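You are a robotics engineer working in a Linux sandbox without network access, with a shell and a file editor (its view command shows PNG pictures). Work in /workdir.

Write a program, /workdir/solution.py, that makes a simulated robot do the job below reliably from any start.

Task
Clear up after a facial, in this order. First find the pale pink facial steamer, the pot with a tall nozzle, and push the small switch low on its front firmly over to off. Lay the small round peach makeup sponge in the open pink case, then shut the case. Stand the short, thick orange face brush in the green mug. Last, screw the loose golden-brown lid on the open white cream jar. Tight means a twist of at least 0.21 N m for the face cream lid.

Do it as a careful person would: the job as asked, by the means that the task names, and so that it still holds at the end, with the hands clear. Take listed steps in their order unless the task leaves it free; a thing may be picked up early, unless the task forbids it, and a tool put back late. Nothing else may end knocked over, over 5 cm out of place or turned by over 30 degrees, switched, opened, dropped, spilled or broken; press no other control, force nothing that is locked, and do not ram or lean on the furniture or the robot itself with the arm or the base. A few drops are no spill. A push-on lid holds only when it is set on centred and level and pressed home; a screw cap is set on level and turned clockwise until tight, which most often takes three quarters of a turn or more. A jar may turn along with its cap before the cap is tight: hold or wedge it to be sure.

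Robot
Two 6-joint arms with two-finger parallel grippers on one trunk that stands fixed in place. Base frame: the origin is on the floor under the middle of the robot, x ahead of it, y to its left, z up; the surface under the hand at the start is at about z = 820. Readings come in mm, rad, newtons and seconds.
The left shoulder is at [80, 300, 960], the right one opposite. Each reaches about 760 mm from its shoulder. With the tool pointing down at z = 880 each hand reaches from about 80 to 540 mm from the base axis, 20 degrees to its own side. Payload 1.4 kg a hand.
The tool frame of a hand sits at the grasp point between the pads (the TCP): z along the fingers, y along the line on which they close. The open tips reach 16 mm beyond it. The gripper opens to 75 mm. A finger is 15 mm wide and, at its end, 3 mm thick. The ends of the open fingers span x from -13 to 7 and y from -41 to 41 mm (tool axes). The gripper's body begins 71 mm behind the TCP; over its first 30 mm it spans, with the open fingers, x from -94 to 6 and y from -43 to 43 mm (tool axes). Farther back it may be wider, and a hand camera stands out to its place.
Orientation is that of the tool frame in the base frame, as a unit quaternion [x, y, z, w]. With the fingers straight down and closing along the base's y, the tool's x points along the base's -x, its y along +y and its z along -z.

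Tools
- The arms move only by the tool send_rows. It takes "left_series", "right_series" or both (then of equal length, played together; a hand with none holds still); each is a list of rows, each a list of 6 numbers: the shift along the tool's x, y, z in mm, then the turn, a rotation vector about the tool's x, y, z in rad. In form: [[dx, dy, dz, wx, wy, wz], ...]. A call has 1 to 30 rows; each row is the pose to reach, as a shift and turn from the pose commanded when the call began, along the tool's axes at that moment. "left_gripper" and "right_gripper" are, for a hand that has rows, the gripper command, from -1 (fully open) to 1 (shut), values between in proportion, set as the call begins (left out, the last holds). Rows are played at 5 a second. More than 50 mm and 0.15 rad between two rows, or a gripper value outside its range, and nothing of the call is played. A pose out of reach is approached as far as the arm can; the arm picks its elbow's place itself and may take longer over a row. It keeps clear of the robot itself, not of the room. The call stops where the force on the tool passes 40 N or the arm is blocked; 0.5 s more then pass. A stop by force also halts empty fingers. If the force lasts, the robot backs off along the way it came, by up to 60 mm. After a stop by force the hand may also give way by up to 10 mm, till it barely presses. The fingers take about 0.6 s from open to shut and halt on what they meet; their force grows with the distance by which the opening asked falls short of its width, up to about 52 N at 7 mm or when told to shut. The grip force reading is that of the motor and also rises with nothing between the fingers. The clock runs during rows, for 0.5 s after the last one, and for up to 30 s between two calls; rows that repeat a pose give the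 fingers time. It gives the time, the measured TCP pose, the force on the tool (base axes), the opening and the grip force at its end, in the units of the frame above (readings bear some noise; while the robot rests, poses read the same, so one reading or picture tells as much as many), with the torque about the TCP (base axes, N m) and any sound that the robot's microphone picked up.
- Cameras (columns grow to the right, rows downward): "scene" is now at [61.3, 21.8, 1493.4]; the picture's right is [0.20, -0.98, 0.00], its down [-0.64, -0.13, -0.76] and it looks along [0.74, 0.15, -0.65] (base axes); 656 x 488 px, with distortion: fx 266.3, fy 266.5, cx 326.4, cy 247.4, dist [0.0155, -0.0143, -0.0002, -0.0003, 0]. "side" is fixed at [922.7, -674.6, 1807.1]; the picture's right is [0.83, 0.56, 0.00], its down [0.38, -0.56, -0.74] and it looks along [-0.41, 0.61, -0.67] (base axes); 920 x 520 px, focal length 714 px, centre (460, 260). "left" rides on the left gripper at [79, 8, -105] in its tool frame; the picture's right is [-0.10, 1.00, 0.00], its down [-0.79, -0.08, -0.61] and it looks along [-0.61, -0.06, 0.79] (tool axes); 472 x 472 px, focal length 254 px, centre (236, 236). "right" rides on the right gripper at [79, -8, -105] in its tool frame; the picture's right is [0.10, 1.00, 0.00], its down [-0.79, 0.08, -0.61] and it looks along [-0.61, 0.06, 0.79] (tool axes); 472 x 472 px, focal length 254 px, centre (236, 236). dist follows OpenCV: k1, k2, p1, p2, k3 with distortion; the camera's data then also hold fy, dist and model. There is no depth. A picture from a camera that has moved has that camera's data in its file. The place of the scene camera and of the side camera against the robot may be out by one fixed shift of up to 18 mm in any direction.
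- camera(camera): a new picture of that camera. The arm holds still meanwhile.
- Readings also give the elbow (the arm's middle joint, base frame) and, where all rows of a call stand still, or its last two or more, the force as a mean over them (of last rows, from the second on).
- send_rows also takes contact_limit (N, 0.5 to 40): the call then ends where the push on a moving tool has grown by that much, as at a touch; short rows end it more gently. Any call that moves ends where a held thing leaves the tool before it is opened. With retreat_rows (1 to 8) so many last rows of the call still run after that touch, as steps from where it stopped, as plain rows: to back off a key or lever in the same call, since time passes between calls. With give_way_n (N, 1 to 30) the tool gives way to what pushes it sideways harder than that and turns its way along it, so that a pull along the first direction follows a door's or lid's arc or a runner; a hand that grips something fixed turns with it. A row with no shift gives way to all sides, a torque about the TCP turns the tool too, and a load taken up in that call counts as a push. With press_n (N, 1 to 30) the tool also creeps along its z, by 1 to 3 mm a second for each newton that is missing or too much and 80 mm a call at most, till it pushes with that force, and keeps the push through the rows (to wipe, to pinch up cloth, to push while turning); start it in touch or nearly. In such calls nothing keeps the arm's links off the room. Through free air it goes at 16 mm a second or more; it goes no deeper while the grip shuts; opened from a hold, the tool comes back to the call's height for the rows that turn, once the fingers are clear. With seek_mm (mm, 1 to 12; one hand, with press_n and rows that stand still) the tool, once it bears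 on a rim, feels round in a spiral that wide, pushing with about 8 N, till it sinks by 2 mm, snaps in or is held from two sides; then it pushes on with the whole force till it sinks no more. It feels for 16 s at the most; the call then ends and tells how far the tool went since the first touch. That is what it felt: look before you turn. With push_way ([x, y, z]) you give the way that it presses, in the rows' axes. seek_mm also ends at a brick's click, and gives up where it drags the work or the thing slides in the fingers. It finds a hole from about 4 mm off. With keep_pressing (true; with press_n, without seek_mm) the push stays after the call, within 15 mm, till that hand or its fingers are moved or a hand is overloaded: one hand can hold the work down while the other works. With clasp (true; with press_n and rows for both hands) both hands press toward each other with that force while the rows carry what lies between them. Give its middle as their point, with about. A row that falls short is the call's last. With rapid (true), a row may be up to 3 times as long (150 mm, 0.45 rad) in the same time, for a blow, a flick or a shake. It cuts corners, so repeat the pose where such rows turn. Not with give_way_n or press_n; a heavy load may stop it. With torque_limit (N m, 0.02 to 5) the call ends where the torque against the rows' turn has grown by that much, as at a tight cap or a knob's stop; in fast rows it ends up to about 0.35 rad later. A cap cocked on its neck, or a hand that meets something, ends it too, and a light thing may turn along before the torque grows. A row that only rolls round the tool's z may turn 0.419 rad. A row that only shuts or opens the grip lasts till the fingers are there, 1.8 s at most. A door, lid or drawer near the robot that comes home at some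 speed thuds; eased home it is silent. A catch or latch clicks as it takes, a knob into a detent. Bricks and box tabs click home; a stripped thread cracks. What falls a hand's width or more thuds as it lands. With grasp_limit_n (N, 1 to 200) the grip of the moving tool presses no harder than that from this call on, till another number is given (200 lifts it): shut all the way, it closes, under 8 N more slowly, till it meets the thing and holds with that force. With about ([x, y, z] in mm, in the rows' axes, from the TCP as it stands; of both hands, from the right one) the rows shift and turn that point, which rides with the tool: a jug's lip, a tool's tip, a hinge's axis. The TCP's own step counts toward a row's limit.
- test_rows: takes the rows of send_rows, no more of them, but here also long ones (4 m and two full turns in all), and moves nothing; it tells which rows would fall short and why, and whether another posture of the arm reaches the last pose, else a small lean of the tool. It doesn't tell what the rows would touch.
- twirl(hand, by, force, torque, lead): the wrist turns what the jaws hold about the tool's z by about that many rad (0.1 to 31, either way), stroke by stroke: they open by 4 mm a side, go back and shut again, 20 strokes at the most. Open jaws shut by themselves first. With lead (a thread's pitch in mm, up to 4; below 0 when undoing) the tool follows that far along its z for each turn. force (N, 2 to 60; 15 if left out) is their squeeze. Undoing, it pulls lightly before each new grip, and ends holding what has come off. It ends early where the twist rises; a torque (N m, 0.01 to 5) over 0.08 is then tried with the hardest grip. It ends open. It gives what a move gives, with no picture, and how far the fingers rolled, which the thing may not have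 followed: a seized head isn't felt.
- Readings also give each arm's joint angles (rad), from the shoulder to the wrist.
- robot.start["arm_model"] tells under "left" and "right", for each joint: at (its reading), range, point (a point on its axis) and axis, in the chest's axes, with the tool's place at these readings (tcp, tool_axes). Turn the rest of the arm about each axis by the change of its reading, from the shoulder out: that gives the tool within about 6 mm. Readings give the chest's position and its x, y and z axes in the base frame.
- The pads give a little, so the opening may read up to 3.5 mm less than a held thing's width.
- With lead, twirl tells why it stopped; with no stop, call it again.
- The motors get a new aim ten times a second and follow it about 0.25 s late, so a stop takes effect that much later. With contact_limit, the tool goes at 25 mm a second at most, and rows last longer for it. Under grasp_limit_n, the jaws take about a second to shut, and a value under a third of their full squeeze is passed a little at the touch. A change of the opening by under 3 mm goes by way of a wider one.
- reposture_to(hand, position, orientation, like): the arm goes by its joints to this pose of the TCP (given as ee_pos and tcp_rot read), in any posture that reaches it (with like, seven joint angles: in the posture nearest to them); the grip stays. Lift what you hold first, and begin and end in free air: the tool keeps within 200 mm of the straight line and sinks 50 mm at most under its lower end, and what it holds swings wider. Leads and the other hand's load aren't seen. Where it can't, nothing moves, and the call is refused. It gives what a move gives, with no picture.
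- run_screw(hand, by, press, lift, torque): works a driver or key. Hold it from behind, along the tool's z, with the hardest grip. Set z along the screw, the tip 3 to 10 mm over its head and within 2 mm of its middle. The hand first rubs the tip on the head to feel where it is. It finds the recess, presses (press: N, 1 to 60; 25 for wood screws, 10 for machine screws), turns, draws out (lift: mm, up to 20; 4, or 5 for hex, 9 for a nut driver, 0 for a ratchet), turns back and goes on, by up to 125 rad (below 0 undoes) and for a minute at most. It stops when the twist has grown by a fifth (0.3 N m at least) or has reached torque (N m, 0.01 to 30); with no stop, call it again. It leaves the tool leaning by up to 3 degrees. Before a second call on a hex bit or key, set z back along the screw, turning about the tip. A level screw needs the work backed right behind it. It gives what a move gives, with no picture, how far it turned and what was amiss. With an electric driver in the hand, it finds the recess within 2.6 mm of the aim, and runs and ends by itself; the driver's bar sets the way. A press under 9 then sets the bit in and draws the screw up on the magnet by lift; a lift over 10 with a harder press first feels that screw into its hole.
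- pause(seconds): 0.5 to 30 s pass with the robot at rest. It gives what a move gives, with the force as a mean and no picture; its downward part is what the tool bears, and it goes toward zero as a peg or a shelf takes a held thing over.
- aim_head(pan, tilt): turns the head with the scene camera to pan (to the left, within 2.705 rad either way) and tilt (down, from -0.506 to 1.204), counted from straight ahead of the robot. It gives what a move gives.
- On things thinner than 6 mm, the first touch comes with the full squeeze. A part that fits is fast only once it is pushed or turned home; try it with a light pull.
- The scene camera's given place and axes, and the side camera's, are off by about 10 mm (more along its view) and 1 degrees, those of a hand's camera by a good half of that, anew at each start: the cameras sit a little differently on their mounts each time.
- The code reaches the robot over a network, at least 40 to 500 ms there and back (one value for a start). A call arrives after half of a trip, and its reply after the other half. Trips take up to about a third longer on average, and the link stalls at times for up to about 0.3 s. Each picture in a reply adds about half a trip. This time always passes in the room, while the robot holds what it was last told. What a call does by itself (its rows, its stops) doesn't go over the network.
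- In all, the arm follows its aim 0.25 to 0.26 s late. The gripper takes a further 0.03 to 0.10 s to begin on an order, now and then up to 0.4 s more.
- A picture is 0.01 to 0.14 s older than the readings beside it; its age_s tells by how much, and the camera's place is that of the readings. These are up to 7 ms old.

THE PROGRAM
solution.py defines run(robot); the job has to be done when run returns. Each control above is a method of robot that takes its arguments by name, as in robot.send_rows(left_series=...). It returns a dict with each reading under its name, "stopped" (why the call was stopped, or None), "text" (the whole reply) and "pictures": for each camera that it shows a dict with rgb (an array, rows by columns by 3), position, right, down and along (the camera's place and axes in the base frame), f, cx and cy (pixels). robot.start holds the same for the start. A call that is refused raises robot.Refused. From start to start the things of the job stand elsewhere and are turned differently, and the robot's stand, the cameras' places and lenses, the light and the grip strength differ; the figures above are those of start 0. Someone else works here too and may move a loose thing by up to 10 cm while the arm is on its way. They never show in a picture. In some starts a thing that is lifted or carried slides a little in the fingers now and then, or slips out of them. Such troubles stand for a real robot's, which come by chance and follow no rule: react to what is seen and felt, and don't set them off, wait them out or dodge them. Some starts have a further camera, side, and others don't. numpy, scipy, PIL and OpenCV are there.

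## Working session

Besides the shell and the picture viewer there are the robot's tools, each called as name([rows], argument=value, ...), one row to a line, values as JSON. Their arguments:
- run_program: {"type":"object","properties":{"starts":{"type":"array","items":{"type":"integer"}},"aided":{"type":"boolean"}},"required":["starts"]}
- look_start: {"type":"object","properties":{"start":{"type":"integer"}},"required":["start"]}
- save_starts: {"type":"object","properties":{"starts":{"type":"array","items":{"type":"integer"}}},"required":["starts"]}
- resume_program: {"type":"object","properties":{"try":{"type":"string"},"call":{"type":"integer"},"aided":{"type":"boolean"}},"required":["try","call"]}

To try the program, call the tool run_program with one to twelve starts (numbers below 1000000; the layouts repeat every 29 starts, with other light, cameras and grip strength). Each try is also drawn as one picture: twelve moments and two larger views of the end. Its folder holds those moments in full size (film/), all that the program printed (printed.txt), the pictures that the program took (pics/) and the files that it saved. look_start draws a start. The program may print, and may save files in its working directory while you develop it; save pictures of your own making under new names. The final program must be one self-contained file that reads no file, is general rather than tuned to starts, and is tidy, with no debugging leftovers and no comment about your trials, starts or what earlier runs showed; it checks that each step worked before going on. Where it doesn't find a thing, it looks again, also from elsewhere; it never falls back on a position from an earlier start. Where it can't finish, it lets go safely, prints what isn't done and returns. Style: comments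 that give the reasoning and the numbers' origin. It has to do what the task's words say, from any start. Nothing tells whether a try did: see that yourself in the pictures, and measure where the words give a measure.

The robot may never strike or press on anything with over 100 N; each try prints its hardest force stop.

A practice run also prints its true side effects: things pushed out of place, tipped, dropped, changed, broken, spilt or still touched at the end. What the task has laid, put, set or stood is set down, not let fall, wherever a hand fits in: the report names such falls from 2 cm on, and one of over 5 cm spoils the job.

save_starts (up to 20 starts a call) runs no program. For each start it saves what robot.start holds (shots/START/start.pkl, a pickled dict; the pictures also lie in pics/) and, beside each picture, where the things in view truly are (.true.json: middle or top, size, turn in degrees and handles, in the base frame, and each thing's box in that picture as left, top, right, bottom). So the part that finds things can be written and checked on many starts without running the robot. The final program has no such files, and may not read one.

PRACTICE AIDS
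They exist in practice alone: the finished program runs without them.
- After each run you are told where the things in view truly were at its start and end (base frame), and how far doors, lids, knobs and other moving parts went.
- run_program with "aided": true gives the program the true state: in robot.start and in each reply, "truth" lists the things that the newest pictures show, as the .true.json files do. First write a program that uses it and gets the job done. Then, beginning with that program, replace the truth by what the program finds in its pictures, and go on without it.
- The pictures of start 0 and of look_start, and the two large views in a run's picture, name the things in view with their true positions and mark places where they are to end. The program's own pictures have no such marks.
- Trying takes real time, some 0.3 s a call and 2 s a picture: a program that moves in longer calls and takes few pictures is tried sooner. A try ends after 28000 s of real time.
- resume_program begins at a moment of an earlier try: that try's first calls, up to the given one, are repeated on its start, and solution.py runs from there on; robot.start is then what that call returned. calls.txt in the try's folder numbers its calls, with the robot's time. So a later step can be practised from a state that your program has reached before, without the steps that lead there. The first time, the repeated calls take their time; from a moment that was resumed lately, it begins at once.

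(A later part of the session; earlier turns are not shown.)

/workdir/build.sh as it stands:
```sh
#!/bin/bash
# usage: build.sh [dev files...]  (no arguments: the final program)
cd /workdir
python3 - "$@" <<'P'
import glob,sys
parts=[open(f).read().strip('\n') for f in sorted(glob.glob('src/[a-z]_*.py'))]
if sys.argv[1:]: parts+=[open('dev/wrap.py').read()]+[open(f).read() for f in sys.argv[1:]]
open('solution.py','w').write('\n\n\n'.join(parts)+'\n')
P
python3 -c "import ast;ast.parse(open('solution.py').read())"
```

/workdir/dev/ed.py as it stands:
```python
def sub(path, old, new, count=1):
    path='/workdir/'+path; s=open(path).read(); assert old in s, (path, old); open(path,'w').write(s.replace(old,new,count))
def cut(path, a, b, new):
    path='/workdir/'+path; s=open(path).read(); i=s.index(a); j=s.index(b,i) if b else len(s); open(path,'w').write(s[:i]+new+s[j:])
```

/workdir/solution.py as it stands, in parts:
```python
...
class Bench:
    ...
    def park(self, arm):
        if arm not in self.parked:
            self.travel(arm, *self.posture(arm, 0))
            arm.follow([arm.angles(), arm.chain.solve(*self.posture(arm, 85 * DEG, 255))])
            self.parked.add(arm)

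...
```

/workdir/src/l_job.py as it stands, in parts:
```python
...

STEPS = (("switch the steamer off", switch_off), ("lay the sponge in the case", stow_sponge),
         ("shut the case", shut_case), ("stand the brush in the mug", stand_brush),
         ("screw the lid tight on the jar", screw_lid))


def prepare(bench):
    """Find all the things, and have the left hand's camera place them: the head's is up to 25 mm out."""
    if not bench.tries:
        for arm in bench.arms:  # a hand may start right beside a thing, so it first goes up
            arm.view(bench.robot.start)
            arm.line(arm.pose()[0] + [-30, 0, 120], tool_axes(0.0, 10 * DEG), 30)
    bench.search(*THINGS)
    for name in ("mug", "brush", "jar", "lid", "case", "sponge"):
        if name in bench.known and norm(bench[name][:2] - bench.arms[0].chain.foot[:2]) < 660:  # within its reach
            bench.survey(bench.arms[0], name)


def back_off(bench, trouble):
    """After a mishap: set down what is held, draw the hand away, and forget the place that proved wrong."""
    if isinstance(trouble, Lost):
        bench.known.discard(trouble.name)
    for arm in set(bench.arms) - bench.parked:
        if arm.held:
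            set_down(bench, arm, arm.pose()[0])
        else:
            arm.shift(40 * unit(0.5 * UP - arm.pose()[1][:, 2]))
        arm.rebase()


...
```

```bash
cd /workdir && sed -n 58,255p src/h_bench.py; cat src/g_room.py
```

```text
        self.twists, self.twist = [], 0.0  # the lid's high twists step by step, and the one that it was left at

    def __getitem__(self, name):
        return self.belief[name]

    def obstacles(self, *but):
        return [solid for name in self.known - set(but) for solid in solids(name, self[name])]

    # Looking

    def cover(self, view, name):
        """The pixels in which a thing can't show, for the gripper or a nearer thing."""
        def depth(thing):
            return norm(middle(thing, self[thing]) - view.eye[0])

        mask = np.zeros_like(view.blind)
        for other in self.known - {name}:
            ahead = ((np.vstack(shape(other, self[other])) - view.eye[0]) @ view.eye[1][:, 2]).min() > 10
            if name in self.known and ahead and depth(other) < depth(name):
                for hull in hulls(view, other, self[other]):
                    paint(mask, hull)
        return grown(mask, 2) | view.blind

    def spot(self, view, name, wanted):
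        """A sighting of a thing at its known place, or as far from it as someone may have shoved it."""
        if not wanted and unit(view.eye[0] - self[name][:3])[2] < 0.35:
            return None  # seen from under 20 degrees, its distance hangs on a pixel
        hidden = self.cover(view, name)
        shown = view.shows(view.project(np.vstack(shape(name, self[name]))), hidden).mean()
        hinges = self[name][6:]
        if name == "case" and self.belief.spread(name)[6] > 0.5:  # its lid may stand anywhere within its travel
            hinges = np.arange(0, 141, 28) * DEG
        sighting = max((find(view, name, np.append(self[name][:6], hinge), 45, hidden)
                        for hinge in hinges if shown > 0.25), key=merit, default=None)
        if (wanted or shown > 0.8) and merit(sighting) < 1.5:  # a poor match; a shove may be 100 mm long
            other = find(view, name, self[name], 150, hidden, turned=wanted, support=0.6)
            if merit(other) > merit(sighting) + 0.1:
                sighting = other
                if norm(other.pose[3:6] - self[name][3:6]) > 0.6:
                    self.enter(name, other.pose)
        return sighting

    def learn(self, view, camera, eye_of, wanted, lost):
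        """Match a picture against all that should show in it.  Returns the names of the things that were seen.

        `lost` things are looked for everywhere, and with each failed try a poorer match will do.
        """
        sightings = [self.spot(view, name, name in wanted) for name in sorted(self.known)]
        for name in lost:
            hinge = self[name][6] if name in self.belief else {"case": 100 * DEG, "switch": ROCKER}.get(name, 0)
            near = np.array([520, 180, self.resting(name), 0, 0, 0, hinge])  # the circle covers the work's whole area
            sightings.append(find(view, name, near, 520, view.blind, turned=True, support=0.7 - 0.05 * self.tries))
            if sightings[-1]:
                self.enter(name, sightings[-1].pose)
        sightings = [s for s in sightings if s]
        sure = {s.name for s in sightings if s.name in wanted or merit(s) > 1.6}
        sightings = self.belief.absorb(camera, eye_of, sightings, sure)
        view.eye, self.view = eye_of(self[camera]), view
        return {s.name for s in sightings}

    def resting(self, name):
        """The height on which a thing stands."""
        return TABLE + SUNK * (name == "lid" and "jar" in self.put_away)

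    def enter(self, name, pose):
        """Take note of a thing that has been found."""
        down = lying(pose)
        self.belief.put(name, [*pose[:2], self.resting(name) + 15.5 * down, 0, 92 * DEG * down, *pose[5:]],
                        ON_COUNTER + np.array([0, 0, 3, 0, 0.05, 0, 0]) * down)
        self.known.add(name)

    def overview(self, lost=()):
        """Look with the head's camera, the arms out of its way."""
        for arm in self.arms:
            self.park(arm)
        view = View(self.robot.camera(camera="scene")["pictures"]["scene"])
        position, axes = view.eye

        def eye_of(errors):
            return position + errors[:3], axes @ rot(errors[3:])

        view.eye = eye_of(self["scene"])
        view.balance([])
        self.front = lambda: counter_edge(view, eye_of(self["scene"]))  # it gains from what is learnt later
        return self.learn(view, "scene", eye_of, (), lost)

    def look(self, arm, *wanted, lost=()):
        """Look with a hand's camera.  A held thing is measured too, and counts as seen only if it is still there."""
        view, seen, grip = arm.view(), set(), arm.held
        if grip:
            view.eye = arm.eye(self[arm.side], grip.frame)
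            # The pads keep it centred and square to their closing line; it can slide and swing between them.
            sighting = find(view, grip.name, grip.pose, 40, view.blind, freedom=HELD_FREEDOM)
            if sighting:
                seen = {grip.name}
                grip.refit(sighting.pose, view.eye[0])
            mask = np.zeros_like(view.blind)
            for hull in hulls(view, grip.name, grip.pose):
                paint(mask, hull)
            view.blind, view.eye = view.blind | grown(mask, 3), arm.eye(self[arm.side])
        self.seen = seen | self.learn(view, arm.side, arm.eye, wanted, lost)
        arm.surveyed |= {name for name in self.seen - seen if norm(self[name][:3] - view.eye[0]) < 360}
        return self.seen

    # Moving about

    def posture(self, arm, swing, radius=300.0, height=1030.0):
        """A raised posture, drawn in, with the arm's plane swung away from straight ahead to its own side."""
        azimuth = math.copysign(swing, arm.chain.foot[1])
        return np.append((arm.chain.foot + radius * heading(azimuth))[:2], height), tool_axes(azimuth, 12 * DEG)

    def park(self, arm):
        if arm not in self.parked:
            self.travel(arm, *self.posture(arm, 0))
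            arm.follow([arm.angles(), arm.chain.solve(*self.posture(arm, 85 * DEG, 255))])
            self.parked.add(arm)

    def travel(self, arm, p, R, width=None):
        """Go to a pose by the lowest way that keeps clear of the things.  Only one arm is out at a time."""
        if arm in self.parked:
            for other in self.arms:
                self.park(other)
            arm.follow([arm.angles(), arm.chain.solve(*self.posture(arm, 0))])
            self.parked.remove(arm)
        load, obstacles = arm.held and arm.held.cloud(), self.obstacles()

        def room(q):  # the counter counts as 35 mm higher, for low clutter that isn't looked for
            return gaps(arm, *arm.chain.pose(q), max(arm.width, width or 0), obstacles, load, TABLE + 35)

        def raised(p, R):
            inward = unit((arm.chain.foot - p) * [1, 1, 0])
            for height in (0, 35, 70, 110, 160):
                spots = p + height * (UP + np.outer([0, 0.3, 0.6, 1, 1.5], inward))
                reached = arm.reaches(spots, np.tile(R, (len(spots), 1, 1))) | (height == 0)
                if reached.any():
                    yield height, arm.chain.solve(spots[reached.argmax()], R)

        ups, downs = list(raised(*arm.pose())), list(raised(p, R))
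        start, end = ups[0][1], downs[0][1]
        first, last = room(np.array([start, end])) - 3
        ways = sorted(((h0 + h1, [start, a, b, end]) for h0, a in ups for h1, b in downs), key=lambda way: way[0])
        for demand in (1.0, 0.5, 0.2):
            for _, corners in ways:
                q = polyline(corners, 0.04)
                track = arm.chain.pose(q)[0][:, None]
                # 30 mm of room are asked for, but less near the ends, which may lie close to things.
                need = np.minimum(first + 0.25 * norm(track - track[0]), last + 0.25 * norm(track - p))
                if (room(q) >= np.minimum(need, demand * np.minimum(need, 30))).all():
                    return arm.follow(corners, (0.7 if arm.held else 1.0) * (0.5 + demand / 2), width=width)
        raise Trouble("there is no clear way for the hand")

    def inspect(self, point, distance=130.0, arms=None):
        """Bring a hand to where its camera looks down on a point, and return that arm."""
        leans, rolls, spans = grid(np.arange(-10, 61, 10) * DEG, np.arange(-90, 91, 30) * DEG, [0, 40, 80])
        plans = []
        for arm in arms or self.arms:
            R = tool_axes(math.atan2(*(point - arm.chain.foot)[1::-1]), leans, rolls)
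            cost = 2 * leans ** 2 + 0.3 * rolls ** 2 + spans / 60 + 0.7 * (arm in self.parked)
            least = 20 if arm.surveyed else 45  # an arm that has seen nothing yet may be 25 mm off its readings
            plans.append(plan_contact(arm, point - (distance + spans[:, None]) * R[:, :, 2], R, np.zeros((len(R), 3)),
                                      cost, OPEN, self.obstacles(), least, least + 20, target=point))
        plan = min(plans, key=lambda plan: plan.cost)
        if plan.cost == np.inf:
            raise Trouble("there is no place to look from")
        self.travel(plan.arm, plan.p, plan.R, None if plan.arm.held else OPEN)
        return plan.arm

    def survey(self, arm, *names):
        """Look from above at those things that an arm has not yet seen from near by."""
        for name in names:
            if name in self.known and name not in arm.surveyed:
                if name not in self.look(self.inspect(self[name][:3], 170, [arm]), name):
                    raise Lost(name)
                arm.surveyed.add(name)

    def search(self, *names):
        """Look for those things whose places are not known.  Returns what is still missing.

        The head looks in two directions, and then a hand's camera goes over the counter in overlapping patches.
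        """
        def missing():
            return [name for name in names if name not in self.known]

        for pan, tilt in ((0.3, 0.9), (0.0, 0.75)):
            if missing():
                self.robot.aim_head(pan=pan, tilt=tilt)
                self.belief.fade("scene", 0.7, 0.7 * SCENE_SPREAD)  # part of its error turns with the head
                self.overview(lost=[name for name in THINGS if name not in self.known | self.put_away])
        for x, y in ((520, 200), (480, 420), (660, 200), (500, 0), (400, 200), (620, 400), (620, -30), (480, -200)):
            if missing():
                self.look(self.inspect(np.array([x, y, TABLE]), 200), lost=missing())
        return missing()

    def need(self, *names):
        for name in self.search(*names):
            raise Lost(name)
# --------------------------------------------------------------------------------------------------- clearance

def hand_points(width):
    """Points (x, y, z, radius) in the tool frame that cover the fingers, the gripper's body and its camera.

    The tips and the body have the brief's sizes; the fingers' taper between them was measured in pictures.
    """
    rows = []
    for z in (16, 11, 5, -2, -10, -19, -28, -38, -48, -58, -66):
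        back = np.interp(z, [-60, -47, -35, -20, 0, 16], [-94, -88, -57, -41, -23, -8])
        thick = np.interp(z, [-66, -12, 16], [31, 7, 2.5])
        across = np.linspace(back, 7, math.ceil((7 - back) / (6 if z > -15 else 14)) + 1)
        rows += [[x, side * (width / 2 + thick), z, 0] for x in across for side in (-1, 1)]
        rows += [[x, side * (width / 2 + thick / 3), z, 0] for x in (back, 7) for side in (-1, 1) if z < -15]
    rows += [[x, y, z, 10] for x in np.linspace(-84, -2, 6) for y in np.linspace(-37, 37, 5) for z in (-70, -90)]
    rows += [[-44, 0, z, 36] for z in (-115, -140, -166)]
    rows += [[x, 0, -120, 10] for x in (5, 25, 45, 65)] + [[87, 0, -114, 27]]
    return np.array(rows, float)


@dataclass
class Solid:
    """An upright prism with rounded corners, hollow if it has a wall."""
    foot: np.ndarray
    axes: np.ndarray
    half: list
    corner: float
    height: float
    wall: float = 0.0

    def distance(self, points):
        local = (points - self.foot) @ self.axes
        q = abs(local[..., :2]) - self.half + self.corner
        side = norm(np.maximum(q, 0)) + np.minimum(q.max(-1), 0) - self.corner
        if self.wall:
            side = abs(side + self.wall / 2) - self.wall / 2
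        above = abs(local[..., 2] - self.height / 2) - self.height / 2
        return np.hypot(np.maximum(side, 0), np.maximum(above, 0)) + np.minimum(np.maximum(side, above), 0)


def solids(name, pose):
    axes = attitude(pose)

    def post(radius, low, high, x=0.0, y=0.0, wall=0.0):
        return Solid(place([x, y, low], pose), axes, [radius] * 2, radius, high - low, wall)

    if name == "case":
        lid_axes = axes @ rot([-pose[6], 0, 0])
        return [Solid(pose[:3], axes, [CASE_L, CASE_W], 16, CASE_H, 3),
                Solid(place(swung([0, -1.5, 36], pose[6]), pose), lid_axes, [CASE_L, CASE_W + 1.5], 16, 4.5)]
    if name == "mug":  # the handle, 35 mm deep and lower than the rim, may point any way
        return [post(MUG_R, 0, MUG_H, wall=4), post(MUG_R + 35, 0, MUG_H - 12, wall=38)]
    if name == "brush":
        return [post(15.5, 0, 55), post(10.6, 55, 118)]
    if name == "switch":  # its box, the pot, and the nozzle behind that with its overhanging spout
        return [Solid(place([17, -5, 0], pose), axes, [14, 30], 4, 29),
                post(58, 0, 115, 82, -5), post(30, 0, 260, 150, -5), post(45, 190, 260, 125, -5)]
    # A lid reaches down to the counter, for the jar that may be under it.
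    return [post({"sponge": SPONGE_R, "lid": LID_R, "jar": JAR_R}[name], min(TABLE - pose[2], 0), HEIGHT[name])]


def gaps(arm, p, R, width, obstacles, load=None, floor=TABLE):
    """For each tool pose, how far arm, hand and load stay from the counter and from each obstacle."""
    cloud = hand_points(width) if load is None else np.vstack([hand_points(width), load])
    _, _, elbow, joint, _ = arm.chain.links(arm.chain.solve(p, R))
    forearm = np.stack([joint + t * (elbow - joint) for t in (0, 0.15, 0.3, 0.5)], 1)
    points = np.concatenate([p[:, None] + cloud[:, :3] @ R.transpose(0, 2, 1), forearm], 1)
    radius = np.append(cloud[:, 3], [48, 42, 38, 38])
    table = np.full((len(p), 1 + len(obstacles)), 100.0)
    table[:, 0] = (points[..., 2] - floor - radius).min(1)
    for column, solid in enumerate(obstacles, 1):
        near = norm(p[:, :2] - solid.foot[:2]) < 380
        if near.any():
            table[near, column] = (solid.distance(points[near]) - radius).min(1)
    return table


def clearance(*args, **options):
    return gaps(*args, **options).min(1)


def orientations(leans, tilts=(0,), spacing=10):
    """Tool axes for every azimuth: leaned about the closing line, with that line tilted out of level."""
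    azimuth, lean, tilt = (a * DEG for a in grid(np.arange(0, 360, spacing), leans, tilts))
    return about_z(azimuth) @ rot(np.outer(tilt, [1, 0, 0])) @ tool_axes(0.0, lean), lean, tilt


def strain(arm, p, R):
    """A cost for postures near the end of the reach or near a joint's stop.

    All costs share one scale: under 1 is comfortable, and 3 is the most that any one drawback is worth.
    """
    q, (bend, slack) = arm.chain.solve(p, R), np.maximum(arm.margins(p, R), 0)
    return 2 * np.exp(-bend / (6 * DEG)) + np.exp(-slack / (8 * DEG)) + 0.15 * (q[..., 4] ** 2 + 0.3 * q[..., 5] ** 2)


def cramped(gap, least, ample):
    """A cost for a gap: endless below the least, none from the ample one on."""
    return np.where(gap < least, np.inf, 3 * np.clip((ample - gap) / (ample - least), 0, 1) ** 2)


def cheapest(cost, extra, batch=24):
    """The least of cost + extra(indices), and its index.  `extra` is slow and never negative."""
    order, best = np.argsort(cost), (np.inf, 0)
    for first in range(0, len(order), batch):
        chunk = order[first:first + batch]
        chunk = chunk[cost[chunk] < best[0]]
        if not len(chunk):
            break
        total = cost[chunk] + extra(chunk)
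        best = min(best, (total.min(), chunk[total.argmin()]))
    return best


class Plan:
    """A tool pose at a thing, and the straight way out of it."""

    def __init__(self, cost=np.inf, arm=None, p=None, R=None, out=None):
        self.cost, self.arm, self.p, self.R, self.out = cost, arm, p, R, out
        self.spot = None  # what the pose hung on when it was planned
        self.sequel = None  # what the step does from there on


def plan_contact(arm, p, R, out, cost, width, obstacles, least=2.0, ample=12.0, floor=TABLE - 8, target=None):
    """The cheapest of some contact poses that the arm reaches, enters with room to spare, and sees on its way in.

    The counter is taken as lower than it is, since fingertips are meant to come near it.
    """
    reachable = arm.reaches(p, R) & arm.reaches(p + out, R)
    cost = np.where(reachable, cost + strain(arm, p, R) + 0.5 * strain(arm, p + out, R), np.inf)

    def tightness(k):
        gap = clearance(arm, p[k], R[k], width, obstacles, floor=floor)
        for share in (0.25, 0.5, 0.75, 1):
            free = np.flatnonzero(gap >= least)
            gap[free] = np.minimum(gap[free], clearance(arm, (p[k] + share * out[k])[free], R[k][free], width,
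                                                        obstacles, floor=floor))
        # A thing does not hide itself, but a look into the case can be barred by its lid, 40 mm from its middle.
        seen, own = (p[k], 45) if target is None else (target, 25)
        eye = p[k] + out[k] + R[k] @ arm.mount[0]
        sight = eye + np.linspace(0.15, 0.8, 8)[:, None, None] * (seen - eye)
        free = np.min([np.full(len(k), 20)] + [solid.distance(sight).min(0) for solid in obstacles
                                              if norm((solid.foot - seen)[..., :2]).min() > own], axis=0)
        return cramped(gap, least, ample) + 3 * np.clip(1 - free / 20, 0, 1)

    total, k = cheapest(cost, tightness)
    return Plan(total, arm, p[k], R[k], out[k]) if total < np.inf else Plan()
```

```bash
cd /workdir && python3 - <<'EOF'
import sys; sys.path.insert(0,'dev')
from ed import sub
sub('src/l_job.py','''STEPS = (("switch the steamer off", switch_off), ("lay the sponge in the case", stow_sponge),
         ("shut the case", shut_case), ("stand the brush in the mug", stand_brush),
         ("screw the lid tight on the jar", screw_lid))


def prepare(bench):''','''def prepare(bench):''')
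sub('src/l_job.py','''def back_off(bench, trouble):''','''def withdraw(bench):
    for arm in bench.arms:
        bench.park(arm)


STEPS = (("switch the steamer off", switch_off), ("lay the sponge in the case", stow_sponge),
         ("shut the case", shut_case), ("stand the brush in the mug", stand_brush),
         ("screw the lid tight on the jar", screw_lid), ("draw the hands clear", withdraw))


def back_off(bench, trouble):''')
EOF
./build.sh && python3 dev/lint.py; md5sum solution.py; sed -n '/^def stroke/,$p' solution.py
```

```text
1942 lines
1491     # A picture checks the ear: a fit that starts from the right state stays within 3 degrees of it.
1707     # The way in starts so far up and out that the camera sees the whole jar past the lid's near edge.
ac60450a9453f5164005659cec553ccb  solution.py
def stroke(bench, arm):
    """Press hard on the held lid and turn it in steps, adding to the run of high twists that it has borne."""
    (p, R), foot, force = arm.pose(), arm.held.pose[:3], FIRM - bench.tries
    turns = np.arange(0, free_turn(bench, arm, p[None], R[None], foot)[0] + DEG, 15 * DEG)

    def sunk():  # under this load the arm reads a centimetre too low, and the press has to count from there
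        now, axes = arm.pose()
        return np.append(foot[:2], (now + axes @ arm.held.point(0))[2])

    twist(arm, foot, R, 0, np.linspace(5, force, 6))
    twist(arm, sunk(), R, 0, [force] * 2)
    along, enough = 0.0, max(len(bench.twists) + 2, 3)
    for start, end in zip(turns, turns[1:]):
        torque = twist(arm, sunk(), R, np.linspace(start, end, 5)[1:], force)
        # The free thread reads up to 0.08 N m.  Over its last 27 degrees the twist rises by 0.011 a degree,
        # so from the third high step on it is the jar that turns.
        bench.twists = bench.twists + [torque] if torque > 0.09 or len(bench.twists) > 2 else []
        along += (end - start) * (len(bench.twists) > 2)
        if len(bench.twists) == enough:
            break
    twist(arm, foot, R, end, np.linspace(force - 8, 2, 5))
    twist(arm, foot, R, np.linspace(end, end - along, 7), 2)  # hardly pressed, the jar follows the lid back


def tighten(bench):
    """Turn the lid stroke by stroke.  Returns the greatest twist that it bore through two steps in a row.

    A jar that has begun to creep sideways turns along early, with the lid only just tight.  So two more steps are
    always made with a fresh grip, and another two if the twist is still scant.
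    """
    most = max(len(bench.twists), 3) + 4
    for _ in range(9):
        arm = take(bench, "lid", lambda: plan_stroke(bench), squeeze=200).arm
        with on_jar(bench, arm):
            stroke(bench, arm)
        if len(bench.twists) >= 5:
            borne = np.convolve(bench.twists, [0.5, 0.5], "valid").max()
            if borne > TIGHT + TWIST_NOISE or len(bench.twists) >= most:
                return borne
    raise Trouble("the lid turns without coming tight")


def screw_lid(bench):
    """Cap the jar, slide it to where the arm can press hardest, tighten it there, and slide it back."""
    bench.need("lid")
    if "jar" not in bench.put_away:
        seat_lid(bench)
    if bench.twist < TIGHT:
        foot = min((arm.chain.foot for arm in bench.arms), key=lambda foot: norm(bench["lid"][:2] - foot[:2]))
        goals = foot + NEAR * heading(np.arange(-50, 51, 5) * DEG)
        goals[:, 0] = np.maximum(goals[:, 0], bench.front() + JAR_R + 25)
        cost = norm(goals[:, :2] - bench["lid"][:2]) + 6 * norm(goals[:, :2] - foot[:2])
        goals = goals[np.argsort(cost)[:7 + 3 * bench.tries]]
        gain = norm(bench["lid"][:2] - foot[:2]) - norm(goals[0][:2] - foot[:2])
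        if gain > 15 and plan_slide(bench, goals).cost < np.inf:
            slide_jar(bench, goals)
        bench.twist = tighten(bench)
    if norm(bench["lid"][:2] - bench.homes["jar"][:2]) > 15:
        slide_jar(bench, [bench.homes["jar"]])
    if bench.twist < TIGHT:
        raise Trouble(f"the jar turns along at {bench.twist:.2f} N m")


# ----------------------------------------------------------------------------------------------------- the job

def prepare(bench):
    """Find all the things, and have the left hand's camera place them: the head's is up to 25 mm out."""
    if not bench.tries:
        for arm in bench.arms:  # a hand may start right beside a thing, so it first goes up
            arm.view(bench.robot.start)
            arm.line(arm.pose()[0] + [-30, 0, 120], tool_axes(0.0, 10 * DEG), 30)
    bench.search(*THINGS)
    for name in ("mug", "brush", "jar", "lid", "case", "sponge"):
        if name in bench.known and norm(bench[name][:2] - bench.arms[0].chain.foot[:2]) < 660:  # within its reach
            bench.survey(bench.arms[0], name)


def withdraw(bench):
    for arm in bench.arms:
        bench.park(arm)


STEPS = (("switch the steamer off", switch_off), ("lay the sponge in the case", stow_sponge),
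         ("shut the case", shut_case), ("stand the brush in the mug", stand_brush),
         ("screw the lid tight on the jar", screw_lid), ("draw the hands clear", withdraw))


def back_off(bench, trouble):
    """After a mishap: set down what is held, draw the hand away, and forget the place that proved wrong."""
    if isinstance(trouble, Lost):
        bench.known.discard(trouble.name)
    for arm in set(bench.arms) - bench.parked:
        if arm.held:
            set_down(bench, arm, arm.pose()[0])
        else:
            arm.shift(40 * unit(0.5 * UP - arm.pose()[1][:, 2]))
        arm.rebase()


def attempt(bench, step):
    """Try a step up to six times.  Returns what went wrong the last time, or None if it is done."""
    last, mishaps = None, (Trouble, bench.robot.Refused, ValueError, cv2.error)  # the last two: a fit gone astray
    for bench.tries in range(6):
        try:
            if last:
                back_off(bench, last)
            return step(bench)
        except mishaps as trouble:
            last = trouble
    with suppress(*mishaps):
        back_off(bench, last)
    return last


def run(robot):
    bench = Bench(robot)
    attempt(bench, prepare)
    for index, (_, step) in enumerate(STEPS):
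        trouble = attempt(bench, step)
        if trouble:
            print(f"Not done: {'; '.join(words for words, _ in STEPS[index:])}.  Stopped because {trouble}.")
            return
    print(f"All done.  The lid bore a twist of {bench.twist:.2f} N m.")
```

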